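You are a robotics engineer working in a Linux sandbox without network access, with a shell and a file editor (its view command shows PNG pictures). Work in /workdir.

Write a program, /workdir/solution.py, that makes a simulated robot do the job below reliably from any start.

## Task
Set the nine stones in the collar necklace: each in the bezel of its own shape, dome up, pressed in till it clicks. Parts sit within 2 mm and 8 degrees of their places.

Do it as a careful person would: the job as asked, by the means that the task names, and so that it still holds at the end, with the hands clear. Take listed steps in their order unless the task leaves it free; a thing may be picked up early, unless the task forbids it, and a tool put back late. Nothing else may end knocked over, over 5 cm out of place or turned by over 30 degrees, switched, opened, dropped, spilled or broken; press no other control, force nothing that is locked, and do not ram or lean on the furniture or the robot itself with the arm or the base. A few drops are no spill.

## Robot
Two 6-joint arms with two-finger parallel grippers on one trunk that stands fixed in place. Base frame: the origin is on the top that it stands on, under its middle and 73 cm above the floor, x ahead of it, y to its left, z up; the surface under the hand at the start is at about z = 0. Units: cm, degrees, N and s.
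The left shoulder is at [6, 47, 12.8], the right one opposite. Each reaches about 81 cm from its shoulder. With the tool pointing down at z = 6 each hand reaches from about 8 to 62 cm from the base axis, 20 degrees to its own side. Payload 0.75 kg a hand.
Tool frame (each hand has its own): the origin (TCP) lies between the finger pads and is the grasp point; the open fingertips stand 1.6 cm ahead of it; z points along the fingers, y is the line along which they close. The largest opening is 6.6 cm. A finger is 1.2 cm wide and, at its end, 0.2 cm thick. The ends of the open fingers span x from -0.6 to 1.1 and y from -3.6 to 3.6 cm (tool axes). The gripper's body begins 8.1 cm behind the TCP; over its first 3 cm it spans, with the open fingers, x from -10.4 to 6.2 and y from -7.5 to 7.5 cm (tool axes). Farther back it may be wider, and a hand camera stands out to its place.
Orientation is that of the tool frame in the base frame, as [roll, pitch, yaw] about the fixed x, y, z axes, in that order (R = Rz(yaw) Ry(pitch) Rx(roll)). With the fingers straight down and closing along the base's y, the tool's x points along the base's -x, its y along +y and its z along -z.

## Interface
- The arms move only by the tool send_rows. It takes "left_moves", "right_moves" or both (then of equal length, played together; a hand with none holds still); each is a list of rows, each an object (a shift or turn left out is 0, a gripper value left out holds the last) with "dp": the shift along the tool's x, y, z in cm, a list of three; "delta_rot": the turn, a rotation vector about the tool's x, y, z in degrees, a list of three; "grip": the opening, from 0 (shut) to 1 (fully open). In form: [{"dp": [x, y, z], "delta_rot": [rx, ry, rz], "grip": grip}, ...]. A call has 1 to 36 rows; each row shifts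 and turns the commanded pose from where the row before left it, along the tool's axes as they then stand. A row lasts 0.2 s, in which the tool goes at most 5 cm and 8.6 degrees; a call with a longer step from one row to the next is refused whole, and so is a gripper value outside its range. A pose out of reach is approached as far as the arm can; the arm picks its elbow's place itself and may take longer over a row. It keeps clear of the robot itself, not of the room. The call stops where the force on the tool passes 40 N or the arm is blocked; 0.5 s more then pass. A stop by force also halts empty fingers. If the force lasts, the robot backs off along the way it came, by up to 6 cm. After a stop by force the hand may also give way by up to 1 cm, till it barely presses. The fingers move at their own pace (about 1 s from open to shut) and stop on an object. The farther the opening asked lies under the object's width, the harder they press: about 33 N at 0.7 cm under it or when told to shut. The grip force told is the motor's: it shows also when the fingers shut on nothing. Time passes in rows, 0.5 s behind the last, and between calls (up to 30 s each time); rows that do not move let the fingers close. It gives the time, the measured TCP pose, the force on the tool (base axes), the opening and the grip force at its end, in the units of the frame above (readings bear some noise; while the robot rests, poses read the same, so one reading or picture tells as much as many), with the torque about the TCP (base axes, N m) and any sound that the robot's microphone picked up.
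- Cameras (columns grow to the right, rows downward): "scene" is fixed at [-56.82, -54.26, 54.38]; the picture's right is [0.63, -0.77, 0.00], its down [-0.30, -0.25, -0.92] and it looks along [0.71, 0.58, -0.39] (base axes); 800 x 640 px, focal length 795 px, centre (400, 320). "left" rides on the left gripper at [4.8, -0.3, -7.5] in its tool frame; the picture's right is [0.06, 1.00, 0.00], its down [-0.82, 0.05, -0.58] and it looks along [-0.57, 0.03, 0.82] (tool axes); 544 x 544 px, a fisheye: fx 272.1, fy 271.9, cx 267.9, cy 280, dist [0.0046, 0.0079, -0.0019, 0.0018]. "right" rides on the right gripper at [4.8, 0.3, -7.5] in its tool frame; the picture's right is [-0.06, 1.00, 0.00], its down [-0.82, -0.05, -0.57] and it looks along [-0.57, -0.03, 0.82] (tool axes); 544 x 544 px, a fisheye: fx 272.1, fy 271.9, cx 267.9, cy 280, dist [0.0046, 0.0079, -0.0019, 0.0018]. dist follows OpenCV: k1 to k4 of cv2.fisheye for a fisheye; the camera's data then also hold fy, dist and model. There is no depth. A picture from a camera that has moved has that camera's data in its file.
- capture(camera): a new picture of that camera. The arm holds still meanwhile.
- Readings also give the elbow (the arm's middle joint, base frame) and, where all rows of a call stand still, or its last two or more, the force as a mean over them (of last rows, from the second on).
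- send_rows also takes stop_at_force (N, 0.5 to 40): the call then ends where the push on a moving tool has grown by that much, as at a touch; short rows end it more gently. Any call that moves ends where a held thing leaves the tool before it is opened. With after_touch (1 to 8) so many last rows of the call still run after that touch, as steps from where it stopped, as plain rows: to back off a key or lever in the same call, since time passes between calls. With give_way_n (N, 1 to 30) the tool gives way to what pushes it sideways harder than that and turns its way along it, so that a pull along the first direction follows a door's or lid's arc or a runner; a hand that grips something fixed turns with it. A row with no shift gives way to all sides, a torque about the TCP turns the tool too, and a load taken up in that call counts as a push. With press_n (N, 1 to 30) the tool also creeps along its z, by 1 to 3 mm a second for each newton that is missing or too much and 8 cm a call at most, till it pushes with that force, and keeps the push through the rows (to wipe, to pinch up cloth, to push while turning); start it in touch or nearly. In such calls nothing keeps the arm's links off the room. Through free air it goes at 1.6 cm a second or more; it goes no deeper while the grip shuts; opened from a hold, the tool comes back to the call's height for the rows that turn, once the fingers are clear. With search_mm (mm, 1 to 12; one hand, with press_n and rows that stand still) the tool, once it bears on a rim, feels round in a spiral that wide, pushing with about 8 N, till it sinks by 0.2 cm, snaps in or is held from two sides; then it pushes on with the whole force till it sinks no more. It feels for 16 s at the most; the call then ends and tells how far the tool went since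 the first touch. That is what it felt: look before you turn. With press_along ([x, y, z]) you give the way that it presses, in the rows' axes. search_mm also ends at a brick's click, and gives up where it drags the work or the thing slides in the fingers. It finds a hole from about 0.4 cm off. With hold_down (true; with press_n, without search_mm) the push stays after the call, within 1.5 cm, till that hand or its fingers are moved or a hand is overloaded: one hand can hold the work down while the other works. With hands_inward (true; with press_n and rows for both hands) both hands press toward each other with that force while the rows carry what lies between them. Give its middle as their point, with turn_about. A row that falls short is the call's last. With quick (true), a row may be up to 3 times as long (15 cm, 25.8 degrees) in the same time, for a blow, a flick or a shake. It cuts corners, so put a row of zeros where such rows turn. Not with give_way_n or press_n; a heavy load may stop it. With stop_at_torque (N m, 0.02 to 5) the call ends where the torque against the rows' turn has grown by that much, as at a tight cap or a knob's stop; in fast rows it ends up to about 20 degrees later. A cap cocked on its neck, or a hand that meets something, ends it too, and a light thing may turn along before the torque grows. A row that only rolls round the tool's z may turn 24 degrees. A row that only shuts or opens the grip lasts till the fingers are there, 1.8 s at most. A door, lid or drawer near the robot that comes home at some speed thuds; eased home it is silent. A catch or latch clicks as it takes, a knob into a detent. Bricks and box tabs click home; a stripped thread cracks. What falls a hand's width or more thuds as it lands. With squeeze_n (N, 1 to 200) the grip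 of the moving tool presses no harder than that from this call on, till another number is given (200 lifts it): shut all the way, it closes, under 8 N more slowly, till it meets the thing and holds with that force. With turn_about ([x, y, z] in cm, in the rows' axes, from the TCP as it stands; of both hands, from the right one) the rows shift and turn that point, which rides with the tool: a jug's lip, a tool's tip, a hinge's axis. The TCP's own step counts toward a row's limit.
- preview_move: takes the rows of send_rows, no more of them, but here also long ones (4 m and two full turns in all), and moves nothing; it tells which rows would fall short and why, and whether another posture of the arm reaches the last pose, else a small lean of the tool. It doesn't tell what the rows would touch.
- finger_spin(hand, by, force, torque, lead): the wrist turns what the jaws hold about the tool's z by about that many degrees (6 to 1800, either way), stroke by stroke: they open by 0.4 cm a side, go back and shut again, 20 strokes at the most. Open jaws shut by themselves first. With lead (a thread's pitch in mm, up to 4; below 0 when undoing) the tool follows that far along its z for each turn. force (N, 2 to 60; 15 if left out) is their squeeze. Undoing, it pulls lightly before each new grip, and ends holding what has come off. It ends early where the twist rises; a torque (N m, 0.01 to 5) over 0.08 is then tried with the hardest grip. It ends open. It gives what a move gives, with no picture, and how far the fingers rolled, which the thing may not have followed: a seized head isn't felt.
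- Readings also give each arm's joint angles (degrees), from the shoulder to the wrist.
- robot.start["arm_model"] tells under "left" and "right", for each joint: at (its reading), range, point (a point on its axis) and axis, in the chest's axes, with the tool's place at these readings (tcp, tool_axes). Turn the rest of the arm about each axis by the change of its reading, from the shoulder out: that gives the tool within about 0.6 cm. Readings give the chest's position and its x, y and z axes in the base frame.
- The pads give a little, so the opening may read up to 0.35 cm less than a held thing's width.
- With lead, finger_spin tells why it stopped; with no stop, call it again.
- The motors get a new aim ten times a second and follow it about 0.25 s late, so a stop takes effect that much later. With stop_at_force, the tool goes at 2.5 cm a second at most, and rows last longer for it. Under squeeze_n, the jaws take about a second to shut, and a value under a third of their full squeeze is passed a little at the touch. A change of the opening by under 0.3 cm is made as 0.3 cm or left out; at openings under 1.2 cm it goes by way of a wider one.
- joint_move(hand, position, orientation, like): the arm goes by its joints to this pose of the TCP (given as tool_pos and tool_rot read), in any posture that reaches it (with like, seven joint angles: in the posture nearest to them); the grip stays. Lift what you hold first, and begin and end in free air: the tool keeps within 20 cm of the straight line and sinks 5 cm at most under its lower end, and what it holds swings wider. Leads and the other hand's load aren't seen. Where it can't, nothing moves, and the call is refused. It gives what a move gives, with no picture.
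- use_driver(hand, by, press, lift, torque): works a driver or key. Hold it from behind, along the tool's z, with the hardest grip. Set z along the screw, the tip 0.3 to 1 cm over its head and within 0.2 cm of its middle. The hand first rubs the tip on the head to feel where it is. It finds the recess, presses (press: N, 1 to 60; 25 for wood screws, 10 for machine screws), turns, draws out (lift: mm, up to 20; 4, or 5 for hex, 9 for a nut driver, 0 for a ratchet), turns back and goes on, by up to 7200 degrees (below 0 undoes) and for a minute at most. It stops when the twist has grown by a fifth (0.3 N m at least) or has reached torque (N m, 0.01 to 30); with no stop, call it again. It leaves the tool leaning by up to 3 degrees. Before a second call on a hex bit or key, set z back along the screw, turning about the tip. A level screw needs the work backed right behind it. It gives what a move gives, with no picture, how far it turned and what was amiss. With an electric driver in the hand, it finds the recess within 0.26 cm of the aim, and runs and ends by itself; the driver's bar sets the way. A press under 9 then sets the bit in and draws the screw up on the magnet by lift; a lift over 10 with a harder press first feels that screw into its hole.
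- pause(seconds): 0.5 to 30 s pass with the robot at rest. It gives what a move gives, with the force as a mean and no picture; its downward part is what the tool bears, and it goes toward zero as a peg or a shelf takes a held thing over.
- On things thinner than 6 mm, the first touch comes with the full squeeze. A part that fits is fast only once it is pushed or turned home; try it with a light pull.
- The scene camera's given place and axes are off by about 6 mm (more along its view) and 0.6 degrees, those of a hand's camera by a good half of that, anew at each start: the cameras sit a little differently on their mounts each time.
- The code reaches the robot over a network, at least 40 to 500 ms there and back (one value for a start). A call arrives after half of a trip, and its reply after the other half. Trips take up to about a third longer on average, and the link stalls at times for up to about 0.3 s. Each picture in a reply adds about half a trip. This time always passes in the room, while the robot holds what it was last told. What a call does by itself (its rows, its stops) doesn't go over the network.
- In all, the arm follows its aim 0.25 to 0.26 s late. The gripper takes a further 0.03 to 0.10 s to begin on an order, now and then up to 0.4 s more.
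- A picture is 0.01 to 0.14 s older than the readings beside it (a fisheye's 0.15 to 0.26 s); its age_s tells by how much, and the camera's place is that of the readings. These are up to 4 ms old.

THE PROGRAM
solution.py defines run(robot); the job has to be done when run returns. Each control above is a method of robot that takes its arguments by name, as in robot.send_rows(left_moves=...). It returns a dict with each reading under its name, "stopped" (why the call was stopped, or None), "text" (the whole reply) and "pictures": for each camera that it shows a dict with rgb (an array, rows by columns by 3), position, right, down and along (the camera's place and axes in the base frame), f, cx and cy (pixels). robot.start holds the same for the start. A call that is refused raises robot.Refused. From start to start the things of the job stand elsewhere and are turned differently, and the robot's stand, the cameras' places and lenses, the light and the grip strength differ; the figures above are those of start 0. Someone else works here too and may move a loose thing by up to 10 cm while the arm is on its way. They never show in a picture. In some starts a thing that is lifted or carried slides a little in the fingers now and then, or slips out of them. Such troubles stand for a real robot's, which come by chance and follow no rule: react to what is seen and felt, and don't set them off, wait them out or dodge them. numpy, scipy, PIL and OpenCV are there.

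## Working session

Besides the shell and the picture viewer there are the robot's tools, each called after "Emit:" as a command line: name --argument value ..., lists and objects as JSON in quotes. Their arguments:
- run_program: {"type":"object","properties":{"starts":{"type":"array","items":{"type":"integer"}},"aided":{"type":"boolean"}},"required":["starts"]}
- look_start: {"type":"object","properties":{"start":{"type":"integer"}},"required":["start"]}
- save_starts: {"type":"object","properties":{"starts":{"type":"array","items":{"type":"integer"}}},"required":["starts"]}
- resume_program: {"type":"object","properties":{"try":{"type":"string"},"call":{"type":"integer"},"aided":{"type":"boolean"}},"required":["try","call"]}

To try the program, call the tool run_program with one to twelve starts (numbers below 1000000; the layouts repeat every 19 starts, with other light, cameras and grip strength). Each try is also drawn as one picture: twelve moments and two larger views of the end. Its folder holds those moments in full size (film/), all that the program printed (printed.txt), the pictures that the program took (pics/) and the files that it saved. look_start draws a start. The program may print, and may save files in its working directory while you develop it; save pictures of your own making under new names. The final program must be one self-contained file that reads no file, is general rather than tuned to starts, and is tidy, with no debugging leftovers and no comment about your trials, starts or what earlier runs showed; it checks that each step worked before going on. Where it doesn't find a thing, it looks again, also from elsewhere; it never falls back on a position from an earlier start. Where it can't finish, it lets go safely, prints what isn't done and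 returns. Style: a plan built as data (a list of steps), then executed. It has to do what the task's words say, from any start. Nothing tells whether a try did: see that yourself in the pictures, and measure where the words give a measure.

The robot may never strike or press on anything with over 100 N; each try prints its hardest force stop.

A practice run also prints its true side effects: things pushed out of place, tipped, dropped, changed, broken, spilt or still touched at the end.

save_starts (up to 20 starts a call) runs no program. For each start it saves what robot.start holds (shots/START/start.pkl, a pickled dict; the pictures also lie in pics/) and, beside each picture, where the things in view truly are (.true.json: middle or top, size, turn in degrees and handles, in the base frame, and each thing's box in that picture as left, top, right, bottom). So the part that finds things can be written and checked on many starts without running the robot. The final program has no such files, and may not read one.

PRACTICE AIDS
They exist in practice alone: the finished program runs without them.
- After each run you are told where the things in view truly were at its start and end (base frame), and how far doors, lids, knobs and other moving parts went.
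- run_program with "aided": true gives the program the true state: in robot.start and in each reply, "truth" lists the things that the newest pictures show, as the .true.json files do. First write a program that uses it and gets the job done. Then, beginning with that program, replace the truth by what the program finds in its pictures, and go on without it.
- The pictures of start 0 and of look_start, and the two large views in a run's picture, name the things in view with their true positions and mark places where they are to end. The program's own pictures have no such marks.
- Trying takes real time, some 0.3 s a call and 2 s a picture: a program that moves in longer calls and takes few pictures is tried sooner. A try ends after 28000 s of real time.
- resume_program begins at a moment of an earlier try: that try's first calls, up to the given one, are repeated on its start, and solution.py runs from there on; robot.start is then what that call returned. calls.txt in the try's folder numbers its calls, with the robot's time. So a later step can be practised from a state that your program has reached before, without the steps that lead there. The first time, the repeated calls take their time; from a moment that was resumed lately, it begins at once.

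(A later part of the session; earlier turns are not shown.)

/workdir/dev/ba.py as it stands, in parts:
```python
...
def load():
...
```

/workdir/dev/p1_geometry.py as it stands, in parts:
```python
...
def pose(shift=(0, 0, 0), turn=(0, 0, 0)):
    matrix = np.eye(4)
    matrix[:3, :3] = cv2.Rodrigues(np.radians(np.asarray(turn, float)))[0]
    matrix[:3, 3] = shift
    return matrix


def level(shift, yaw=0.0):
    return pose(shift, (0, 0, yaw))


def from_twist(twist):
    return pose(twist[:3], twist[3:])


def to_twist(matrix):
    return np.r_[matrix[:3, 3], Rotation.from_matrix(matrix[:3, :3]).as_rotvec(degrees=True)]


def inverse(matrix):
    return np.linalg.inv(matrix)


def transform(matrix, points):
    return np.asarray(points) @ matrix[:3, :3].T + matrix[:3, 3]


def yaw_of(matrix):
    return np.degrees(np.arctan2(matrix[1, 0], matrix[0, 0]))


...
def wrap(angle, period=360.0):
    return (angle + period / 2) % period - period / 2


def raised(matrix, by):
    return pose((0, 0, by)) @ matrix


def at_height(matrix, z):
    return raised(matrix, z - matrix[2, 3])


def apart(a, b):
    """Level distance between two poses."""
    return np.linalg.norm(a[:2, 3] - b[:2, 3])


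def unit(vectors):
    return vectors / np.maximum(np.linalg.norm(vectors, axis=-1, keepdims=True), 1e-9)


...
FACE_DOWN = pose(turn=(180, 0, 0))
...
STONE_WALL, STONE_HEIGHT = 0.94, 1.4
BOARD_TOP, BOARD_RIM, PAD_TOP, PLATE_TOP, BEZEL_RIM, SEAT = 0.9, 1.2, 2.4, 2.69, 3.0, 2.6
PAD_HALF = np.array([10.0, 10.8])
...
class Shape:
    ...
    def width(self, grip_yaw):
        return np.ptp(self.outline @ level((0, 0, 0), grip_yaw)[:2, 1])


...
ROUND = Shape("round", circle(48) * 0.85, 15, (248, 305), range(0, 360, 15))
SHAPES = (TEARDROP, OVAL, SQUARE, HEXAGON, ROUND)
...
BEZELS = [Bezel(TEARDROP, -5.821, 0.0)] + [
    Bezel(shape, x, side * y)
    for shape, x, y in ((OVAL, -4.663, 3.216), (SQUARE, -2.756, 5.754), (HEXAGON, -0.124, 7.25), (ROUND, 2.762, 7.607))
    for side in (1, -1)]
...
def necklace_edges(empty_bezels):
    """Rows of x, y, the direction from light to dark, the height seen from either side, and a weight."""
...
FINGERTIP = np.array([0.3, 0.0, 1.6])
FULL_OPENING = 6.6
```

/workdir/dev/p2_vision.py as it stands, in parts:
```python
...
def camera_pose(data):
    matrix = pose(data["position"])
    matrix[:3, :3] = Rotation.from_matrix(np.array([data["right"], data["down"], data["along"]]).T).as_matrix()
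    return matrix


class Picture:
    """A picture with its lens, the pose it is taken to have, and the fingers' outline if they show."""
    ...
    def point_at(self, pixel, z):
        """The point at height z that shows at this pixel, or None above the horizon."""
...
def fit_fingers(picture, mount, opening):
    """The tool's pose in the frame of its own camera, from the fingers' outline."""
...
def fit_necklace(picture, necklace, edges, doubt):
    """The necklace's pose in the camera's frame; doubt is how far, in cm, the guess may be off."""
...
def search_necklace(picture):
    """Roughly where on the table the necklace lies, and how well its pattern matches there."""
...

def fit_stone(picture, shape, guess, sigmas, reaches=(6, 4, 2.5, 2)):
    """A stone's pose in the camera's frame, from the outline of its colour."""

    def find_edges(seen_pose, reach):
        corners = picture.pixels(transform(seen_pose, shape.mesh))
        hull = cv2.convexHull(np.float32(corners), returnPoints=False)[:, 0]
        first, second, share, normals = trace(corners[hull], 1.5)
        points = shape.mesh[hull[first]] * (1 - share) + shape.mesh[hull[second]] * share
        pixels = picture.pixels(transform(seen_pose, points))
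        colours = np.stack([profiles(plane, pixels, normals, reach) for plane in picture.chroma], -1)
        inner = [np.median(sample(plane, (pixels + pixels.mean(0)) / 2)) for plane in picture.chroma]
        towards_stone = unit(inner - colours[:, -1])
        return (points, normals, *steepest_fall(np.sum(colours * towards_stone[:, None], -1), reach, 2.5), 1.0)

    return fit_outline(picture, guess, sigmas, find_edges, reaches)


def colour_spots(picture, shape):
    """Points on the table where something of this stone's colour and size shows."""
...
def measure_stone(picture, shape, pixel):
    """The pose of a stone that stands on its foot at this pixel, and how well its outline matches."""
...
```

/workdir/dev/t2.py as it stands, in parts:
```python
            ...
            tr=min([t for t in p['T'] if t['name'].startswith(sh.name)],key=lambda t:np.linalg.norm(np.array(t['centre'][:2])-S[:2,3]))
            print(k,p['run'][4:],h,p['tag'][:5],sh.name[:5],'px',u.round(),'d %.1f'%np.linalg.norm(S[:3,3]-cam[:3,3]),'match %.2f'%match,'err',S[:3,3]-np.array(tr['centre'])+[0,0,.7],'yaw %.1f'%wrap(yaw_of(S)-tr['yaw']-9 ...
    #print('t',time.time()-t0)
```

```bash
cd /workdir/dev; python3 -c "
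import pickle,numpy as np
np.set_printoptions(precision=3,suppress=True,linewidth=200)
s=pickle.load(open('../shots/0/start.pkl','rb'))
for h in ('left','right'):
    m=s['arm_model'][h]
    for k,v in m.items(): print(h,k,v)
print(s.keys())
for i in range(19):
    s=pickle.load(open(f'../shots/{i}/start.pkl','rb'))
    print(i,s['left_tool_pos'],s['left_tool_rot'],s['right_tool_pos'],s['chest position'])
L=pickle.load(open('../runs/005_start7/log.pkl','rb'))
print(L['log'][3]['out']['text'])
"; tail -5 ../runs/005_start7/printed.txt; ls ../runs/005_start7; head -20 ../runs/005_start7/calls.txt
```

```text
left at [64.21, 45.0, 0.0, 21.19, 0.11, 115.23, 63.74]
left range [[-175.0, 175.0], [-104.0, 70.0], [0.0, 0.0], [2.0, 178.0], [-175.0, 175.0], [-105.0, 126.0], [-175.0, 175.0]]
left point [[6.0, 47.0, -4.8], [6.0, 47.0, 0.0], [6.0, 47.0, 0.0], [17.06, 24.11, 17.0], [25.02, 7.63, 25.08], [29.01, -0.6, 29.11], [28.88, -0.38, 18.64]]
left axis [[0.0, 0.0, -1.0], [0.9004, 0.4351, 0.0], [0.0, 0.0, 0.0], [0.9004, 0.4351, 0.0], [-0.3981, 0.8238, -0.4037], [0.9007, 0.4344, -0.0018], [0.0124, -0.0216, 0.9997]]
left slides [False, False, False, False, False, False, False]
left tcp [28.77, -0.17, 9.15]
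left tool_axes [[-0.9999, 0.0081, 0.0118], [0.0083, 0.9997, 0.0215], [-0.0116, 0.0216, -0.9997]]
right at [4.6, -10.64, 0.0, 85.01, -0.03, 106.73, 4.57]
right range [[-175.0, 175.0], [-104.0, 70.0], [0.0, 0.0], [2.0, 178.0], [-175.0, 175.0], [-105.0, 126.0], [-175.0, 175.0]]
right point [[6.0, -47.0, -4.8], [6.0, -47.0, 0.0], [6.0, -47.0, 0.0], [6.31, -46.97, 30.59], [25.51, -45.43, 35.98], [35.11, -44.66, 38.67], [34.91, -44.68, 28.2]]
right axis [[0.0, 0.0, 1.0], [-0.0802, 0.9968, 0.0], [0.0, 0.0, 0.0], [-0.0802, 0.9968, 0.0], [0.9599, 0.0773, 0.2695], [-0.0801, 0.9968, -0.0005], [-0.0191, -0.002, -0.9998]]
right slides [False, False, False, False, False, False, False]
right tcp [34.74, -44.7, 18.7]
right tool_axes [[-0.9998, 0.0003, 0.0183], [0.0003, 1.0, -0.002], [-0.0183, -0.002, -0.9998]]
dict_keys(['stopped', 'text', 'clock', 'left_tool_pos', 'left_tool_rot', 'left_wrist_force', 'left_ft_torque', 'left_width', 'left_gripper_force', 'left_joint angles', 'left_elbow', 'right_tool_pos', 'right_tool_rot', 'right_wrist_force', 'right_ft_torque', 'right_width', 'right_gripper_force', 'right_joint angles', 'right_elbow', 'chest position', 'chest axes', 'pictures', 'arm_model'])
0 [28.76, -0.16, 21.94] [178.8, -0.7, 179.6] [34.74, -44.67, 31.49] [-0.01, -0.01, 12.81]
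1 [28.79, -0.28, 21.93] [178.8, -0.6, 179.6] [34.17, -36.55, 25.33] [0.01, 0.01, 12.81]
2 [34.09, 8.84, 22.04] [178.9, -0.9, 179.6] [30.79, -17.31, 28.92] [-0.0, 0.01, 12.81]
3 [39.63, 46.87, 27.7] [179.9, -1.1, -180.0] [31.03, -46.54, 28.49] [0.01, 0.0, 12.82]
4 [34.37, 7.71, 22.06] [179.0, -0.8, 179.6] [30.71, -17.54, 28.6] [-0.01, -0.01, 12.8]
5 [39.54, 46.84, 25.29] [179.9, -1.1, -179.9] [34.63, -48.75, 25.94] [0.0, 0.0, 12.79]
6 [34.9, 4.82, 22.0] [179.0, -0.7, 179.6] [29.74, -19.08, 25.97] [-0.0, 0.02, 12.79]
7 [28.69, 1.03, 21.95] [178.8, -0.6, 179.5] [29.53, -29.71, 31.49] [0.0, -0.0, 12.8]
8 [29.81, 19.15, 28.78] [179.1, -0.7, 179.8] [33.33, -11.24, 26.05] [0.0, -0.0, 12.8]
9 [39.45, 47.14, 20.23] [180.0, -1.0, 180.0] [36.13, -42.72, 31.64] [0.0, -0.0, 12.81]
10 [28.81, 0.29, 21.96] [178.8, -0.7, 179.6] [27.64, -40.15, 30.93] [0.01, 0.0, 12.8]
11 [34.6, 6.64, 21.99] [178.9, -0.8, 179.6] [29.45, -19.49, 28.77] [0.01, 0.01, 12.8]
12 [39.57, 47.19, 26.03] [-179.9, -1.2, -179.9] [34.19, -48.64, 26.76] [-0.01, 0.0, 12.8]
13 [39.61, 47.05, 27.34] [179.9, -1.1, -179.7] [38.38, -41.38, 27.97] [-0.01, -0.01, 12.8]
14 [39.46, 46.91, 20.18] [179.9, -1.2, -179.9] [28.85, -30.33, 30.79] [0.0, 0.0, 12.81]
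15 [39.41, 46.85, 20.17] [179.9, -1.2, 179.9] [32.74, -34.52, 31.35] [0.01, 0.01, 12.79]
16 [34.39, 8.06, 24.76] [178.9, -0.8, 179.7] [32.7, -26.0, 27.04] [-0.0, 0.0, 12.78]
17 [30.87, 17.3, 26.88] [179.3, -0.8, 179.8] [33.89, -9.31, 22.04] [0.01, -0.0, 12.8]
18 [33.84, 10.04, 26.09] [179.0, -0.8, 179.6] [34.19, -24.04, 25.74] [-0.01, 0.0, 12.8]
clock: 9.1
left_tool_pos: [30.48, 13.42, 14.09]
left_tool_rot: [179.8, 0.0, -179.9]
left_wrist_force: [-1.4, 0.3, -3.5]
left_ft_torque: [-0.09, 0.01, -0.07]
left_width: 6.6
left_gripper_force: 0.0
left_joint angles: [54.0, 12.6, 0.0, 90.3, -0.1, 77.2, 54.0]
left_elbow: [13.31, 37.0, 40.82]
right_tool_pos: [29.79, -38.01, 19.86]
right_tool_rot: [179.7, 0.1, 179.9]
right_wrist_force: [2.3, 2.5, 0.6]
right_ft_torque: [-0.04, -0.04, -0.09]
right_width: 6.6
right_gripper_force: 0.0
right_joint angles: [20.5, -19.6, 0.0, 115.8, 0.3, 83.7, 20.4]
right_elbow: [1.8, -48.6, 43.1]
left joints allow a turn about the tool's z of: [230.0, -120.0]
chest position: [0.0, -0.0, 12.8]
chest axes: [[1.0, 0.0, 0.0], [0.0, 1.0, 0.0], [0.0, 0.0, 1.0]]
right t 105.2 to [ 33.6 -14.4   5.1] err [-0.04  0.03  0.01] rerr [ 0.12  0.29 -0.1 ] way [-1  1 -1  1  1 -1] lag [-0.32  0.11 -0.33  0.36 -0.05 -0.62] 
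right t 106.9 to [ 28.5 -20.3   5.1] err [ 0.02 -0.07  0.04] rerr [ 0.13  0.15 -0.  ] way [ 1 -1  1 -1 -1  1] lag [ 0.46 -0.86  0.51 -0.01 -0.32  0.26] 
right t 109.0 to [ 15.  -22.5   5.1] err [ 0.15 -0.06  0.09] rerr [ 0.18 -0.41  0.1 ] way [ 1 -1  1 -1 -1  1] lag [ 0.46 -0.59  0.4   0.51 -0.17  0.05] 
right t 111.9 to [ 30. -38.  20.] err [-0.11  0.35 -0.02] rerr [0.9 0.2 0.2] way [-1  1 -1  1  1  1] lag [-0.3   0.39 -0.55 -0.31  0.23  0.26] 
wall 436 in pictures 311 n 33 in moves 124
calls.txt
film
film.png
log.pkl
pics
printed.txt
solution.py
1 3.5 s send_rows
2 5.3 s send_rows
3 8.0 s send_rows
4 9.1 s send_rows
5 9.2 s capture
6 11.1 s send_rows
7 12.2 s send_rows
8 12.4 s capture
9 13.8 s send_rows
10 14.8 s send_rows
11 15.0 s capture
12 16.5 s send_rows
13 17.6 s send_rows
14 17.7 s capture
15 20.7 s send_rows
16 21.9 s send_rows
17 22.1 s capture
18 24.0 s send_rows
19 25.1 s send_rows
20 25.2 s capture
```

```bash
cd /workdir/dev; python3 - <<'EOF'
import json,numpy as np
np.set_printoptions(precision=1,suppress=True,linewidth=200)
for i in range(19):
    T={}
    for c in ['scene','left','right']:
        for t in json.load(open(f'../shots/{i}/pics/000_{c}.true.json'))['things']: T[(t['name'],tuple(t['centre']))]=t
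    y0=[t['centre'][1] for t in T.values() if 'necklace' in t['name']][0]
    print(i,y0,' '.join('%s(%.0f,%.0f%s)'%(t['name'][0],t['centre'][0],t['centre'][1],'' if t['centre'][2]>1 else ' T') for t in T.values() if 'stone' in t['name']))
EOF
```

```text
0 -5.5 t(26,-21) o(32,14) o(16,-21) s(20,-23) s(12,24 T) h(25,12) h(33,-21) r(18,8) r(24,-33 T)
1 -5.5 t(33,-22) o(25,11) o(18,-20) s(27,-27) s(18,26 T) h(33,12) h(23,-19) r(17,9) r(19,-30)
2 4.5 t(22,-17) o(31,25) o(17,-14) s(32,-13) s(19,34 T) h(26,26) h(21,-12) r(26,22) r(15,-18)Traceback (most recent call last):
  File "<stdin>", line 7, in <module>
IndexError: list index out of range
```

```bash
cd /workdir/dev; python3 - <<'EOF'
import json,numpy as np
np.set_printoptions(precision=1,suppress=True,linewidth=200)
for i in range(19):
    T={}
    for c in ['scene','left','right']:
        for t in json.load(open(f'../shots/{i}/pics/000_{c}.true.json'))['things']: T[(t['name'],tuple(t['centre']))]=t
    y0=[t['centre'][1] for t in T.values() if 'necklace' in t['name'] or 'board' in t['name']][:1]
    print(i,y0,' '.join('%s(%.0f,%.0f%s)'%(t['name'][0],t['centre'][0],t['centre'][1],'' if t['centre'][2]>1 else ' T') for t in T.values() if 'stone' in t['name']))
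EOF
```

```text
0 [-5.5] t(26,-21) o(32,14) o(16,-21) s(20,-23) s(12,24 T) h(25,12) h(33,-21) r(18,8) r(24,-33 T)
1 [-5.5] t(33,-22) o(25,11) o(18,-20) s(27,-27) s(18,26 T) h(33,12) h(23,-19) r(17,9) r(19,-30)
2 [4.5] t(22,-17) o(31,25) o(17,-14) s(32,-13) s(19,34 T) h(26,26) h(21,-12) r(26,22) r(15,-18)
3 [] t(27,-20) o(33,9) o(15,-22) s(20,-21) s(12,27 T) h(28,9) h(31,-27) r(31,-20) r(15,-28)
4 [4.5] t(24,-10) o(23,24) o(31,-11) s(34,-17) s(4,26 T) h(29,26) h(27,-17) r(15,20) r(15,-18)
5 [] t(22,-27) o(20,12) o(16,-21) s(33,-22) s(16,26 T) h(25,12) h(20,-20) r(34,13) r(15,-28)
6 [4.5] t(22,-17) o(33,23) o(29,-10) s(22,-10) s(16,30) h(15,21) h(27,-17) r(23,19) r(14,-15)
7 [-0.5] t(18,-17) o(32,14) o(14,-19) s(34,-14) s(16,30 T) h(21,20) h(28,-20) r(28,17) r(15,-22)
8 [9.5] t(22,-12) o(21,31) o(17,-4) s(28,-10) s(13,34) h(27,24) h(28,-5) r(32,24) r(15,-12)
9 [] t(20,-24) o(21,16) o(14,-20) s(21,-20) s(12,19) h(25,12) h(30,-21) r(30,15) r(15,-28)
10 [-0.5] t(24,-22) o(16,18) o(15,-21) s(22,-16) s(8,27 T) h(26,21) h(32,-22) r(31,20) r(19,-23)
11 [4.5] t(22,-14) o(16,24) o(14,-13) s(29,-13) s(20,27) h(26,26) h(33,-11) r(21,22) r(15,-18)
12 [] t(22,-27) o(17,14) o(19,-20) s(33,-26) s(10,25 T) h(34,14) h(14,-20) r(26,14) r(18,-28)
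13 [] t(20,-27) o(30,14) o(20,-19) s(34,-20) s(14,25 T) h(21,14) h(29,-23) r(26,8) r(15,-28)
14 [-5.5] t(32,-22) o(21,10) o(24,-25) s(23,-19) s(12,20) h(15,11) h(16,-22) r(34,16) r(15,-28)
15 [-5.5] t(19,-27) o(33,12) o(32,-24) s(22,-22) s(6,15 T) h(16,12) h(27,-26) r(31,16) r(30,-31)
16 [4.5] t(22,-17) o(31,25) o(16,-11) s(32,-13) s(12,26) h(22,26) h(26,-11) r(27,22) r(29,-20)
17 [9.5] t(30,-9) o(15,27) o(20,-7) s(16,-5) s(17,34) h(28,30) h(25,-5) r(28,23) r(15,-12)
18 [4.5] t(27,-16) o(22,18) o(20,-10) s(25,-12) s(20,25) h(16,22) h(30,-11) r(28,25) r(14,-9)
```

```bash
cd /workdir/dev; cat > p3_arm.py <<'EOF'
# ---------------------------------------------------------------------------------------------------
# Arms. The hand's frame lies between the fingertips, with x towards the camera and z up the fingers.

HAND = pose(FINGERTIP) @ FACE_DOWN  # in the tool's frame
MOVING_JOINTS = [0, 1, 3, 4, 5, 6]  # of the seven that are read
FRICTION = np.array([0.3, 0.6, 0.47, 0.15, 0.15, 0.3])  # how far each joint trails its aim
STICKING = np.array([0.06, 0.06, 0.07, 0.04, 0.04, 0.2])  # a joint doesn't follow a smaller step
# What the readings may be off by: the six joints, the arm's stand and the hand on the wrist.
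ERROR_SIGMAS = np.r_[1, 0.7, 1, 3, 3, 3, 3, 3, 1.2, 0.2, 0.2, 4, 0.15, 0.15, 0.15, 0.35, 0.35, 0.35]
SIGHTING_SIGMAS = np.array([0.03, 0.03, 0.04, 0.15, 0.15, 0.15])
ROW_SHIFT, ROW_TURN, MOST_ROWS = 3.2, 6.5, 36
STILL = {"dp": [0, 0, 0]}


class Trouble(Exception):
    """A step did not work."""


class Arm:
    """One arm: where its hand truly is, what its camera sees, and moves that allow for its friction."""

    def __init__(self, robot, side):
        self.robot, self.side = robot, side
        self.sign = 1 if side == "left" else -1
        start, model = robot.start, robot.start["arm_model"][side]
        chest = pose(start["chest position"])
        chest[:3, :3] = np.transpose(start["chest axes"])
        self.zero = np.array(model["at"])[MOVING_JOINTS]
        self.limits = np.array(model["range"])[MOVING_JOINTS]
        self.pivots = transform(chest, model["point"])[MOVING_JOINTS]
        self.axes = unit(np.array(model["axis"])[MOVING_JOINTS] @ chest[:3, :3].T)
        self.tool = chest @ pose(model["tcp"])
        self.tool[:3, :3] = Rotation.from_matrix(chest[:3, :3] @ np.transpose(model["tool_axes"])).as_matrix()
        self.read(start)

        self.aim, self.aimed_joints = self.reading, self.joints.copy()
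        self.bias, self.friction = np.zeros(6), FRICTION.copy()
        self.mount = inverse(self.reading) @ camera_pose(start["pictures"][side])
        self.finger_fits, self.sightings = [], []
        self.errors, self.centre = np.zeros(len(ERROR_SIGMAS)), np.eye(4)

    # Kinematics

    def chain(self, joints):
        """The tool's pose as it is read at these joint angles, and its change with each of them."""
        link, axes, pivots = np.eye(4), [], []
        for axis, pivot, angle in zip(self.axes, self.pivots, joints - self.zero):
            axes.append(link[:3, :3] @ axis)
            pivots.append(transform(link, pivot))
            turn = pose(turn=axis * angle)
            turn[:3, 3] = pivot - turn[:3, :3] @ pivot
            link = link @ turn
        tool = link @ self.tool
        return tool, np.c_[np.radians(np.cross(axes, tool[:3, 3] - pivots)), axes].T

    def solve(self, tool, joints):
        """The joint angles, near the given ones, at which the tool is read at this pose."""
        for _ in range(40):
            now, slopes = self.chain(joints)
            miss = np.r_[tool[:3, 3] - now[:3, 3], to_twist(tool @ inverse(now))[3:]]
            step = np.linalg.solve(slopes.T @ slopes + 1e-6 * np.eye(6), slopes.T @ miss)
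            joints = joints + step * 10 / max(abs(step).max(), 10)
            if abs(step).max() < 1e-4:
                break
        return joints

    def ends(self, errors):
        """What comes before and what after the chain of joints, to give the hand's true pose."""
        return self.centre @ from_twist(errors[6:12]) @ inverse(self.centre), from_twist(errors[12:]) @ HAND

    def hand_at(self, joints, errors):
        before, after = self.ends(errors)
        return before @ self.chain(joints + errors[:6])[0] @ after

    def tool_for(self, hand):
        before, after = self.ends(self.errors)
        return inverse(before) @ hand @ inverse(after)

    def joints_for(self, hand):
        joints = self.solve(self.tool_for(hand), self.joints) - self.errors[:6]
        return np.r_[joints[:5], wrap(joints[5])]

    @property
    def hand(self):
        return self.hand_at(self.joints, self.errors)

    def spare_reach(self, hand):
        """How much farther the arm could stretch with its hand at this pose."""
        shoulder, elbow, wrist = self.pivots[[1, 2, 4]]
        there = transform(self.tool_for(hand) @ inverse(self.tool), wrist)
        return np.linalg.norm(elbow - shoulder) + np.linalg.norm(wrist - elbow) - np.linalg.norm(there - shoulder)

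    def reaches(self, hand):
        if self.spare_reach(hand) < 0.6:
            return False
        joints = self.joints_for(hand)
        return bool(np.all((joints > self.limits[:, 0] + 4) & (joints < self.limits[:, 1] - 4)))

    # Seeing

    def picture(self, data):
        return Picture(data, self.hand @ inverse(HAND) @ self.mount, self.mount, self.opening)

    def look(self):
        return self.picture(self.robot.capture(camera=self.side)["pictures"][self.side])

    def measure_mount(self, data):
        """Works out, from a picture of the open fingers, where the camera sits on the hand."""
        fit = fit_fingers(self.picture(data), self.mount, self.opening)
        if fit.match > 0.5:
            self.finger_fits.append(fit)
            self.mount[:3, 3] = np.average([inverse(fit.pose)[:3, 3] for fit in self.finger_fits], axis=0,
                                           weights=[fit.match ** 12 for fit in self.finger_fits])

    def calibrate(self, necklace, fit):
        """Adds a sighting of the necklace, and works out the readings' errors anew from all of them."""
        if not self.sightings:
            self.centre = necklace
        whiten = inverse(np.linalg.cholesky(fit.spread + np.diag(SIGHTING_SIGMAS ** 2)))
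        self.sightings.append((self.joints, necklace, inverse(fit.pose), whiten))

        def misses(errors):
            rows = [errors / ERROR_SIGMAS]
            for joints, where, camera, weights in self.sightings:
                expected = inverse(self.hand_at(joints, errors) @ inverse(HAND) @ self.mount) @ where
                rows.append(weights @ to_twist(camera @ expected))
            return np.concatenate(rows)

        self.errors = optimize.least_squares(misses, self.errors, loss="soft_l1", f_scale=2, ftol=1e-5).x

    # Moving

    def read(self, reply):
        self.reply = reply
        self.reading = pose(reply[f"{self.side}_tool_pos"])
        self.reading[:3, :3] = Rotation.from_euler("xyz", reply[f"{self.side}_tool_rot"], degrees=True).as_matrix()
        self.joints = self.solve(self.reading, np.array(reply[f"{self.side}_joint angles"])[MOVING_JOINTS])
        self.opening = reply[f"{self.side}_width"]

    def send(self, rows, **options):
        for first in range(0, len(rows), MOST_ROWS):
            self.read(self.robot.send_rows(**{f"{self.side}_moves": rows[first:first + MOST_ROWS]}, **options))
            if self.reply["stopped"]:
                self.take_aim_from_reading()
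                raise Trouble(f"the {self.side} arm was stopped: {self.reply['stopped']}")

    def take_aim_from_reading(self):
        self.aimed_joints = self.joints + self.bias
        self.aim = self.chain(self.aimed_joints)[0]

    def row_to(self, joints):
        aim = self.chain(joints)[0]
        step = to_twist(inverse(self.aim) @ aim)
        self.aim, self.aimed_joints = aim, joints
        return {"dp": step[:3].tolist(), "delta_rot": step[3:].tolist()}

    def path_to(self, goal):
        """Joint angles, a set for each row, that take the tool to the goal in a straight line."""
        unrolled = np.r_[np.ones(5), 0]
        start, end = self.chain(self.joints * unrolled)[0], self.chain(goal * unrolled)[0]
        shift, turn, roll = end[:3, 3] - start[:3, 3], to_twist(end @ inverse(start))[3:], goal[5] - self.joints[5]
        roll_axis = self.chain(self.joints)[1][3:, 5]
        size = max(np.linalg.norm(shift) / ROW_SHIFT, np.linalg.norm(turn + roll * roll_axis) / ROW_TURN)
        count = int(np.ceil(size + min(2, 8 * size)))
        paces = np.minimum(np.minimum(np.arange(count) + 1, count - np.arange(count)), 3)
        joints, path = self.joints * unrolled, []
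        for share in np.cumsum(paces) / paces.sum():
            tool = pose(turn=share * turn) @ start
            tool[:3, 3] = start[:3, 3] + share * shift
            joints = self.solve(tool, joints)
            path.append(joints + (1 - unrolled) * (self.joints[5] + share * roll))
        return path

    def without_sticking(self, goal):
        """Nearly the same place, reached with no joint making a step that it wouldn't follow."""
        slopes = self.chain(goal)[1] * np.array([1, 1, 0.5, 0.03, 0.03, 0.03])[:, None]
        step = wanted = goal - self.joints
        free = np.ones(6, bool)
        while np.any(small := free & (abs(step) < STICKING)):
            free[np.argmax(small)] = False
            step = np.zeros(6)
            step[free] = np.linalg.lstsq(slopes[:, free], slopes @ wanted, rcond=None)[0]
        return self.joints + step

    def move(self, hand, opening=None, touching=False):
        """Moves the hand to a true pose. Each joint's aim leads it by its friction, and eases off at the end."""
        if not self.reaches(hand):
            raise Trouble(f"the {self.side} arm doesn't reach {hand[:3, 3].round(1)}")
        goal = self.without_sticking(self.joints_for(hand))
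        path = self.path_to(goal)
        rows, way, last, leading = [], np.zeros(6), self.joints, self.aimed_joints
        for joints in path:
            moved = abs(joints - last) > 0.9 * STICKING
            way, last = np.where(moved, np.sign(joints - last), way), np.where(moved, joints, last)
            leading = np.where(way != 0, joints + self.bias + way * self.friction, leading)
            rows.append(self.row_to(leading))
        rows += [dict(STILL), dict(STILL), self.row_to(leading - 0.7 * way * self.friction)]
        if opening is not None:
            rows[0]["grip"] = min(opening / FULL_OPENING, 1)
        self.send(rows)
        if not touching:
            short = np.where(way != 0, goal - self.joints, 0)
            self.bias += 0.8 * short
            self.friction = np.clip(self.friction + 0.1 * way * np.clip(short, -0.3, 0.3), FRICTION / 2, FRICTION * 2)

    def miss(self, hand):
        """How far the hand is from a pose: sideways, in height and in angle."""
        twist = to_twist(inverse(hand) @ self.hand)
        return np.linalg.norm(twist[:2]), abs(twist[2]), np.linalg.norm(twist[3:])

    def settle(self, hand, within, opening=None):
        """Moves the hand to a pose, and corrects till it is there."""
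        for _ in range(6):
            self.move(hand, opening)
            sideways, height, angle = self.miss(hand)
            if sideways < within and height < 2.5 * within and angle < 30 * within:
                return
            opening = None

    def grip(self, opening):
        self.send([{"grip": min(opening / FULL_OPENING, 1)}])


EOF
cat > p4_job.py <<'EOF'
# ---------------------------------------------------------------------------------------------------
# The job

GRIP_HEIGHT = 0.48  # of the fingertips over the foot of the stone that they hold
GRIP_ROOM = 1.0  # the fingers open this much wider than a stone to take it
HOVER = 2.6  # of the fingertips over the foot of the stone that the camera measures
CARRY = 4.8  # height of a carried stone's foot
TRAVEL = 5.6  # least height of the empty fingertips on their way
PRESS = 25
BOARD_HALF = np.array([13.0, 27.0])
POSTS = ((0, 0, 4.5), (6, 47, 8.5), (6, -47, 8.5))  # the robot's trunk and shoulders: x, y, radius
GRIPPER_MIDDLE, GRIPPER_HALF = np.array([-1.5, 0]), np.array([9.3, 7.5])  # its body, in the hand's frame
LOOKOUTS = ((24, 20, 27), (36, 24, 24), (14, 24, 24), (28, 4, 19), (40, 10, 16))  # for the left hand
PARKED = (32, 47, 20)


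@dataclass(eq=False)
class Stone:
    shape: Shape
    pose: np.ndarray


@dataclass(eq=False)
class Order:
    """A stone on its way to a bezel."""
    stone: Stone
    bezel: Bezel
    arm: Arm
    held: np.ndarray = None  # the stone's pose in the hand's frame


def outside_box(points, frame, half):
    """Level distance of points from a rectangle, below zero inside it."""
    beyond = abs(transform(inverse(frame), points)[:, :2]) - half
    return np.linalg.norm(np.maximum(beyond, 0), axis=1) + np.minimum(beyond.max(1), 0)


class Job:
    def __init__(self, robot):
        self.robot = robot
        self.arms = [Arm(robot, "right"), Arm(robot, "left")]
        self.necklace = self.board = None
        self.loose, self.empty = [], list(BEZELS)
        self.views = []

    def seat(self, bezel):
        return self.necklace @ bezel.seat

    # Getting about

    def travel(self, arm, hand, opening=None, height=TRAVEL):
        """Takes the hand to a pose over the top of everything on the table."""
        if apart(arm.hand, hand) > 1.5 or abs(wrap(yaw_of(arm.hand) - yaw_of(hand))) > 20:
            if arm.hand[2, 3] < height - 0.3:
                arm.move(at_height(arm.hand, height))
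            if hand[2, 3] < height - 0.3:
                arm.move(at_height(hand, height), opening)
                opening = None
        arm.move(hand, opening)

    def go_to(self, arm, place):
        self.travel(arm, level(np.multiply(place, (1, arm.sign, 1)), 180), FULL_OPENING)

    def park(self, arm):
        if apart(arm.hand, level(np.multiply(PARKED, (1, arm.sign, 1)))) > 5:
            self.go_to(arm, PARKED)

    def make_room_for(self, arm):
        for other in self.arms:
            if other is not arm:
                self.park(other)

    # The necklace

    def sight_necklace(self, arm, picture):
        """The necklace's pose in the camera's frame, or None. Each sighting calibrates the arm further."""
        edges = necklace_edges(self.empty)

        def guesses():
            if arm.sightings:
                yield self.necklace, 0.0
                yield self.necklace, 1.5
            yield search_necklace(picture)[1], 1.2

        for guess, doubt in guesses():
            fit = fit_necklace(picture, guess, edges, doubt)
            if fit.match > 0.75 and fit.points > 90:
                break
        else:
            return None
        seen = picture.camera @ fit.pose
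        if self.necklace is None:
            seen = level(picture.camera[:3, 3], yaw_of(seen)) @ pose(-inverse(fit.pose)[:3, 3])
            self.necklace = self.board = at_height(seen, 0)
        elif len(arm.sightings) >= 3 and apart(seen, self.necklace) > 1:
            self.necklace = at_height(level(seen[:3, 3], yaw_of(seen)), 0)
        arm.calibrate(self.necklace, fit)
        return fit.pose

    def look_with_open_hand(self, arm):
        data = self.robot.capture(camera=arm.side)["pictures"][arm.side]
        arm.measure_mount(data)
        self.views.append((arm, arm.joints, arm.picture(data)))
        return self.sight_necklace(arm, self.views[-1][2]) is not None

    def find_necklace(self, arm):
        self.make_room_for(arm)
        for place in LOOKOUTS:
            self.go_to(arm, place)
            if self.look_with_open_hand(arm):
                return
        raise Trouble("the necklace wasn't found")

    def calibrate(self, arm):
        """Sights the necklace from near by, with the hand turned either way."""
        for x, heading in ((4, 180), (-3, 0), (0, 90 * arm.sign), (0, 180)):
            hand = level(self.necklace[:3, 3] + [x, 7 * arm.sign, 10], heading)
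            if len(arm.sightings) < 3 and arm.reaches(hand):
                self.travel(arm, hand)
                self.look_with_open_hand(arm)
        if len(arm.sightings) < 3 or not arm.finger_fits:
            raise Trouble(f"the {arm.side} arm couldn't be calibrated")

    # Finding stones

    def note_stones(self, picture):
        for shape in SHAPES:
            for pixel in colour_spots(picture, shape):
                place = level(picture.point_at(pixel, BOARD_TOP + 0.6) - [0, 0, 0.6])
                known = [s.pose for s in self.loose if s.shape is shape]
                known += [self.seat(b) for b in BEZELS if b.shape is shape and b not in self.empty]
                if all(apart(place, other) > 3 for other in known):
                    self.loose.append(Stone(shape, place))

    def stones_missing(self):
        return any(sum(s.shape is shape for s in self.loose) < sum(b.shape is shape for b in self.empty)
                   for shape in SHAPES)

    def find_stones(self):
        for arm, joints, picture in reversed(self.views):
            picture.camera = arm.hand_at(joints, arm.errors) @ inverse(HAND) @ arm.mount
            self.note_stones(picture)
        self.views = []
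        for place in LOOKOUTS:
            for arm in self.arms:
                if self.stones_missing():
                    self.make_room_for(arm)
                    self.go_to(arm, place)
                    self.note_stones(arm.look())

    def support_under(self, stone):
        """The height of what a measured stone stands on."""
        return min((0.0, BOARD_TOP, PAD_TOP, PLATE_TOP, BEZEL_RIM), key=lambda z: abs(z - stone[2, 3]))

    def measure(self, arm, stone):
        """Measures the stone of this shape that shows nearest to its last place. Tells whether one does."""
        picture = arm.look()
        others = [self.seat(b) for b in BEZELS if b not in self.empty] + [s.pose for s in self.loose if s is not stone]
        found = []
        for pixel in colour_spots(picture, stone.shape):
            place = level(picture.point_at(pixel, BOARD_TOP + 0.6))
            if apart(place, stone.pose) < 12:
                seen, match = measure_stone(picture, stone.shape, pixel)
                if match > 0.6 and all(apart(seen, other) > 1.5 for other in others):
                    found.append(seen)
        if not found:
            return False
        seen = min(found, key=lambda seen: apart(seen, stone.pose))
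        guess = inverse(picture.camera) @ at_height(seen, self.support_under(seen))
        turn = 0.1 if stone.shape is ROUND else 10
        seen = picture.camera @ fit_stone(picture, stone.shape, guess, [1, 1, 0.04, 0.2, 0.2, turn]).pose
        stone.pose = level(seen[:3, 3], yaw_of(seen))
        return True

    # Choosing grips

    def finger_room(self, hand, opening, stone):
        """How near the fingers come to anything but this stone."""
        points = transform(hand, [(x * (0.6 + 0.3 * z), side * (opening / 2 + 0.2 + 0.45 * z), z)
                                  for x in (-1, 0, 1) for side in (-1, 1) for z in (0, 0.45, 0.9)])
        things = [(outside_box(points, self.board, BOARD_HALF), BOARD_RIM),
                  (outside_box(points, self.necklace, PAD_HALF), PAD_TOP)]
        stones = [(s.shape, s.pose) for s in self.loose if s is not stone]
        stones += [(b.shape, self.seat(b)) for b in BEZELS if b not in self.empty]
        for shape, place in stones:
            things.append((np.linalg.norm(points[:, :2] - place[:2, 3], axis=1) - shape.radius - 0.1,
                           place[2, 3] + STONE_HEIGHT))
        return min(np.where(points[:, 2] < top, distance, np.inf).min() for distance, top in things)

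    def hand_cost(self, arm, hand, opening, stone):
        """How awkward a pose of the hand is; infinite where the arm can't take it."""
        body = hand @ pose(np.r_[GRIPPER_MIDDLE, 0])
        room = min(outside_box([(x, y, 0)], body, GRIPPER_HALF)[0] - radius for x, y, radius in POSTS)
        if room < 0.5 or not arm.reaches(at_height(hand, TRAVEL)):
            return np.inf
        roll = abs(arm.joints_for(hand)[5])
        return max(3 - room, 0) + max(roll - 160, 0) / 5 + 8 * max(0.7 - self.finger_room(hand, opening, stone), 0)

    def choose_grip(self, order):
        """The hand's pose to take the stone, and the stone's pose in the hand that this will give."""
        arm, stone, shape, seat = order.arm, order.stone, order.stone.shape, self.seat(order.bezel)
        inwards = yaw_of(seat) + np.degrees(np.arctan2(-order.bezel.y, -1.5 - order.bezel.x))
        grips, taking, setting = {}, {}, {}
        for yaw in shape.grip_yaws:
            grips[yaw] = level((shape.grip_x, 0, GRIP_HEIGHT), yaw)
            take, put = stone.pose @ grips[yaw], seat @ grips[yaw]
            taking[yaw] = self.hand_cost(arm, take, shape.width(yaw) + GRIP_ROOM, stone)
            taking[yaw] += abs(wrap(yaw_of(take) - yaw_of(arm.hand))) / 120
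            setting[yaw] = self.hand_cost(arm, put, shape.width(yaw) + 0.2, stone)
            setting[yaw] += 2 * (1 - np.cos(np.radians(yaw_of(put) - inwards)))
        cost, take, put = min((taking[a] + setting[b], a, b) for a in grips for b in grips if (a - b) % shape.period == 0)
        if not np.isfinite(cost):
            raise Trouble(f"no grip was found for a {shape.name} stone")
        return stone.pose @ grips[take], inverse(grips[put]), shape.width(take)

    def orders(self):
        """Gives each empty bezel a stone and an arm."""
        orders = []
        for shape in SHAPES:
            bezels, stones = [b for b in self.empty if b.shape is shape], [s for s in self.loose if s.shape is shape]
            if bezels and stones:
                ways = [[apart(self.seat(bezel), stone.pose) ** 2 for stone in stones] for bezel in bezels]
                for b, s in zip(*optimize.linear_sum_assignment(ways)):
                    ends = [at_height(end, TRAVEL) for end in (self.seat(bezels[b]), stones[s].pose)]
                    arm = max(self.arms, key=lambda arm: min(map(arm.spare_reach, ends)))
                    orders.append(Order(stones[s], bezels[b], arm))
        return sorted(orders, key=lambda order: order.arm.sign)

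    # Setting a stone

    def pick_up(self, order):
        arm, stone = order.arm, order.stone
        self.make_room_for(arm)
        headings = (level(stone.pose[:3, 3] + [0, 0, GRIP_HEIGHT], yaw_of(arm.hand) + turn)
                    for turn in (0, 30, -30, 60, -60, 90, -90, 135, -135, 180))
        hand = min(headings, key=lambda hand: round(self.hand_cost(arm, hand, 0, stone)))
        for _ in range(4):
            self.travel(arm, at_height(hand, max(stone.pose[2, 3] + HOVER, 4.0)), FULL_OPENING)
            if not self.measure(arm, stone):
                self.loose.remove(stone)
                raise Trouble(f"a {stone.shape.name} stone isn't where it was")
            hand, order.held, width = self.choose_grip(order)
            if apart(hand, arm.hand) < 2:
                break
        over = raised(hand, STONE_HEIGHT - GRIP_HEIGHT + 0.4)
        self.travel(arm, at_height(hand, max(arm.hand[2, 3], over[2, 3])), width + GRIP_ROOM, 4.0)
        arm.settle(over, 0.08)
        arm.settle(hand, 0.04)
        arm.grip(0)
        if not -0.45 < arm.opening - width < 0.25:
            raise Trouble(f"the grip on a {stone.shape.name} stone failed")
        self.loose.remove(stone)

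    def line_up(self, order):
        """Measures the stone in the fingers against the necklace, in one picture."""
        arm, shape = order.arm, order.stone.shape
        self.travel(arm, at_height(self.seat(order.bezel), CARRY) @ inverse(order.held), height=CARRY + GRIP_HEIGHT)
        picture = arm.look()
        turn = 0.1 if shape is ROUND else 5
        stone = fit_stone(picture, shape, inverse(picture.camera) @ arm.hand @ order.held, [0.3, 0.3, 0.08, 1, 1.5, turn])
        necklace = self.sight_necklace(arm, picture)
        if stone.match < 0.6 or necklace is None:
            raise Trouble(f"a {shape.name} stone couldn't be lined up")
        order.held = inverse(arm.hand) @ self.necklace @ inverse(necklace) @ stone.pose

    def press_in(self, order):
        arm, seat = order.arm, self.seat(order.bezel)
        arm.move(at_height(seat, BEZEL_RIM + 0.7) @ inverse(order.held))
        arm.settle(at_height(seat, BEZEL_RIM + 0.2) @ inverse(order.held), 0.025)
        arm.move(raised(seat, -0.1) @ inverse(order.held), touching=True)
        arm.send([STILL] * 6, press_n=PRESS, search_mm=3)
        arm.take_aim_from_reading()
        arm.grip(arm.opening + 0.7)
        arm.move(at_height(arm.hand, TRAVEL))
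        self.empty.remove(order.bezel)

    def check_seat(self, order):
        arm, shape = order.arm, order.stone.shape
        picture = arm.look()
        necklace = self.sight_necklace(arm, picture)
        if necklace is not None:
            fit_stone(picture, shape, necklace @ order.bezel.seat, [0.3, 0.3, 0.3, 3, 3, 0.1 if shape is ROUND else 5])


# ---------------------------------------------------------------------------------------------------
# The plan

def run(robot):
    job = Job(robot)
    plan = [(step, arm) for arm in reversed(job.arms) for step in (job.find_necklace, job.calibrate)]
    plan.append((job.find_stones,))
    for step, *arguments in plan:
        step(*arguments)
    plan = [(step, order) for order in job.orders() for step in (job.pick_up, job.line_up, job.press_in, job.check_seat)]
    for step, *arguments in plan:
        step(*arguments)
    for arm in job.arms:
        job.park(arm)
EOF
cat > logwrap.py <<'EOF'


# ---- development wrapper
import pickle as _pickle, time as _time, traceback as _tb
class _Log:
    def __init__(s,r):
        s._r=r; s.start=r.start; s.Refused=r.Refused; s.log=[]; s.tag=''; s.t0=_time.time(); s.clock=0
    def __getattr__(s,name):
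        def f(**k):
            t=_time.time()
            o=getattr(s._r,name)(**k)
            s.clock=o.get('clock',s.clock)
            s.log.append(dict(name=name,tag=s.tag,args=k,out=o,wall=_time.time()-t))
            if name!='capture':
                extra=[l for l in o['text'].split('\n') if not l.startswith(('clock','left_','right_','chest','left joints','right joints'))]
                if extra or o.get('stopped'): print('   #%d TEXT'%len(s.log),extra,o.get('stopped'))
            return o
        return f
    def note(s,**k):
        if s.log: s.log[-1].setdefault('notes',{}).update(k)
_R=[None]
def _patch(owner,name,after=None,before=None):
    f=getattr(owner,name) if not isinstance(owner,dict) else owner[name]
    def g(*a,**k):
        c=before(*a,**k) if before else None
        r=f(*a,**k)
        if after: after(r,c,*a,**k)
        return r
    if isinstance(owner,dict): owner[name]=g
    else: setattr(owner,name,g)
def _n(): return '#%d t=%.0f'%(len(_R[0].log),_R[0].clock)
def _move_after(r,c,s,hand,*a,**k):
    e=to_twist(s.hand@inverse(hand)); e[:3]=s.hand[:3,3]-hand[:3,3]
    _R[0].note(hand=s.hand,target=hand,q=s.joints,q0=c[0],goal=c[1],aimq=s.aimed_joints,bias=s.bias.copy(),friction=s.friction.copy(),bias0=c[2],friction0=c[3])
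    print('  ',_n(),s.side[0],'move',hand[:3,3],'%.0f'%yaw_of(hand),'err',e,'dq',c[1]-c[0],'short',c[1]-s.joints,'F',np.array(s.reply[s.side+'_wrist_force']),'w',s.opening)
_patch(Arm,'move',_move_after,lambda s,hand,*a,**k:(s.joints.copy(),s.without_sticking(s.joints_for(hand)),s.bias.copy(),s.friction.copy()))
def _send_after(r,c,s,rows,**k):
    if k or len(rows)<3: print('  ',_n(),s.side[0],'send',k,rows[0],'hand',to_twist(s.hand),'moved',s.hand[:3,3]-c[:3,3],'F',np.array(s.reply[s.side+'_wrist_force']),'w',s.opening,s.reply[s.side+'_gripper_force'])
_patch(Arm,'send',_send_after,lambda s,*a,**k:s.hand)
_patch(Arm,'calibrate',lambda r,c,s,N,fit:print('  ',_n(),s.side[0],'calib pts',fit.points,'match %.2f'%fit.match,'pred miss',c,'errors',s.errors),lambda s,N,fit:to_twist(inverse(fit.pose)@inverse(s.hand@inverse(HAND)@s.mount)@N))
_patch(Arm,'measure_mount',lambda r,c,s,d:print('  ',_n(),s.side[0],'mount',s.mount[:3,3],[(round(f.match,2),inverse(f.pose)[:3,3]) for f in s.finger_fits[-1:]]))
def _look_after(r,c,s): _R[0].note(camera=r.camera,mount=s.mount.copy(),opening=s.opening,hand=s.hand,q=s.joints)
_patch(Arm,'look',_look_after)
def _fs_after(r,c,picture,shape,guess,sigmas,*a):
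    if sigmas[0]<1 or sigmas[2]<0.1: print('  ',_n(),'fit_stone',shape.name,'match %.2f'%r.match,'vs guess',to_twist(inverse(guess)@r.pose),'world',to_twist(picture.camera@r.pose))
_patch(globals(),'fit_stone',_fs_after)
def _step_before(name):
    def f(job,*a):
        o=a[0] if a else None
        _R[0].tag=name
        print(_n(),'STEP',name,getattr(o,'side',''),*((o.stone.shape.name,o.arm.side,o.stone.pose[:3,3],'bezel',o.bezel.x,o.bezel.y) if isinstance(o,Order) else ()))
    return f
def _step_after(r,c,job,*a):
    o=a[0] if a else None
    _R[0].note(necklace=job.necklace,held=getattr(o,'held',None),empty=[BEZELS.index(b) for b in job.empty])
    if o is None and job.necklace is not None: print('    necklace',to_twist(job.necklace),'loose',[(s.shape.name[0],s.pose[:3,3]) for s in job.loose])
    if isinstance(o,Order) and o.held is not None: print('    held',to_twist(o.held))
for _s in _STEPS:
    if hasattr(Job,_s): _patch(Job,_s,_step_after,_step_before(_s))
_run=run
def run(robot):
    np.set_printoptions(precision=2,suppress=True,linewidth=250)
    r=_R[0]=_Log(robot)
    try: _run(r)
    except Exception: _tb.print_exc(file=__import__('sys').stdout)
    finally:
        print('wall',round(_time.time()-r.t0),'in pictures',round(sum(e['wall'] for e in r.log if e['name']=='capture')),'n',sum(e['name']=='capture' for e in r.log),'in moves',round(sum(e['wall'] for e in r.log if e['name']!='capture')),'clock',r.clock)
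        _pickle.dump(dict(start=robot.start,log=r.log),open('log.pkl','wb'))
EOF
cat > build.sh <<'EOF'
#!/bin/bash
# build.sh [final | extra.py]
cd /workdir/dev
cat p1_geometry.py p2_vision.py p3_arm.py p4_job.py > clean.py
cp clean.py ../solution.py
if [ "$1" != final ]; then
  [ -n "$1" ] && cat $1 >> ../solution.py
  echo "_STEPS='find_necklace calibrate find_stones pick_up line_up press_in check_seat recover put_down press_home inspect'.split()" >> ../solution.py
  cat logwrap.py >> ../solution.py
fi
python3 -m py_compile ../solution.py && wc -l ../solution.py
EOF
chmod +x build.sh; ./build.sh
```

```text
1079 ../solution.py
```

Emit:
run_program --starts '[0]' --aided true

```text
start 0: the program ran to its end; ended at 162 s after 62 calls; force stops 0; side effects: none; picture: runs/006_start0/film.png
truly, at the start (base frame, cm): teardrop stone middle [26.2, -20.9, 1.6], turned -12.0 degrees; oval stone middle [31.5, 13.9, 1.6], turned 145.0 degrees; oval stone middle [15.5, -21.0, 1.6], turned -70.0 degrees; square stone middle [20.5, -23.1, 1.6], turned 143.0 degrees; square stone middle [12.4, 23.7, 0.7], turned 160.0 degrees; hexagonal stone middle [25.2, 11.7, 1.6], turned -117.0 degrees; hexagonal stone middle [32.7, -20.6, 1.6], turned 161.0 degrees; round stone middle [18.5, 8.0, 1.6], turned 160.0 degrees; round stone middle [24.3, -33.3, 0.7], turned -64.0 degrees; collar necklace middle [22.5, -5.5, 1.9], turned -90.0 degrees; grey bead board middle [22.5, -5.5, 0.6], turned -90.0 degrees
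truly, at the end (base frame, cm): teardrop stone middle [16.7, -5.4, 3.4], turned -87.0 degrees; oval stone middle [31.5, 14.0, 1.6], turned 145.0 degrees; oval stone middle [17.9, -8.6, 3.4], turned 91.0 degrees; square stone middle [20.5, -23.0, 1.6], turned 143.0 degrees; square stone middle [12.4, 23.7, 0.7], turned 160.0 degrees; hexagonal stone middle [25.2, 11.8, 1.6], turned -117.0 degrees; hexagonal stone middle [32.7, -20.5, 1.6], turned 161.0 degrees; round stone middle [18.5, 8.1, 1.6], turned 160.0 degrees; round stone middle [24.3, -33.3, 0.7], turned -64.0 degrees; collar necklace middle [22.5, -5.4, 1.9], turned -90.0 degrees; grey bead board middle [22.5, -5.4, 0.6], turned -90.0 degrees
2.   6.6 -1.5] w 1.63
   #56 t=137 r move [16.81 -9.23  3.65] -1 err [-0.05 -0.12  0.02 -0.24  0.08 -0.02] dq [-0.11  0.13 -0.19 -0.1   0.19  0.  ] short [-0.03  0.07 -0.07  0.03 -0.26 -0.09] F [-1.1 -2.2 -1.2] w 1.63
   #57 t=138 r move [16.81 -9.23  3.65] -1 err [ 0.03  0.02  0.05  0.26 -0.03 -0.01] dq [ 0.    0.    0.   -0.04 -0.35  0.  ] short [ 0.08  0.07 -0.05 -0.09  0.15  0.1 ] F [-0.2  1.2 -0.6] w 1.63
   #58 t=140 r move [16.81 -9.23  2.95] -1 err [-0.02 -0.04  0.26  0.26  0.08  0.01] dq [ 0.    0.8   0.41  0.06 -0.95  0.  ] short [ 0.02  0.46 -0.13 -0.05 -0.1   0.09] F [-1.2 -3.3  2.9] w 1.63
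   #59 TEXT ['the right tool went since the first touch: [0.01, 0.03, -0.09]'] None
   #59 t=158 r send {'press_n': 25, 'search_mm': 3} {'dp': [0, 0, 0]} hand [16.8  -9.19  3.11  0.83 -1.04 -1.91] moved [-0.    0.08 -0.1 ] F [-1.6 -2.3 11.5] w 1.65 32.4
   #60 t=160 r send {} {'grip': 0.356060606060606} hand [16.84 -9.23  3.13  0.72 -1.14 -1.81] moved [ 0.04 -0.03  0.01] F [ 1.3 -1.3  0.7] w 2.33 0.0
   #61 t=162 r move [16.84 -9.23  5.6 ] -2 err [-0.15 -0.27 -1.04 -1.32  0.47  0.4 ] dq [ 0.   -2.22 -2.03  0.07  4.24  0.  ] short [-0.06 -1.26 -0.33 -0.05  0.2   0.48] F [ 0.6  2.  -2.3] w 2.33
    held [ 0.02 -0.   -0.45  0.15  0.94 -0.03]
#61 t=162 STEP check_seat  oval right [ 14.45 -21.46   0.89] bezel -4.663 -3.216
   #62 t=162 r calib pts 368 match 0.81 pred miss [ 0.   -0.04  0.01 -0.03  0.08  0.05] errors [ 0.09 -0.13 -0.06 -1.97 -1.06  0.67 -1.67 -0.49  0.02 -0.03  0.08 -0.33  0.02  0.03  0.02  0.31 -0.17  0.01]
   #62 t=162 fit_stone oval match 0.89 vs guess [-0.03  0.02  0.17  1.19  2.2   1.26] world [16.8  -9.17  2.75  1.24  2.11  0.15]
    held [ 0.02 -0.   -0.45  0.15  0.94 -0.03]
#62 t=162 STEP pick_up  square right [ 19.26 -23.69   0.9 ] bezel -2.756 -5.754
Traceback (most recent call last):
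  File "solution.py", line 1075, in run
    try: _run(r)
         ~~~~^^^
  File "solution.py", line 1008, in run
    step(*arguments)
    ~~~~^^^^^^^^^^^^
  File "solution.py", line 1037, in g
    r=f(*a,**k)
  File "solution.py", line 948, in pick_up
    hand = min(headings, key=lambda hand: round(self.hand_cost(arm, hand, 0, stone)))
  File "solution.py", line 948, in <lambda>
    hand = min(headings, key=lambda hand: round(self.hand_cost(arm, hand, 0, stone)))
                                          ~~~~~^^^^^^^^^^^^^^^^^^^^^^^^^^^^^^^^^^^^^
OverflowError: cannot convert float infinity to integer
wall 328 in pictures 114 n 12 in moves 209 clock 161.5
```

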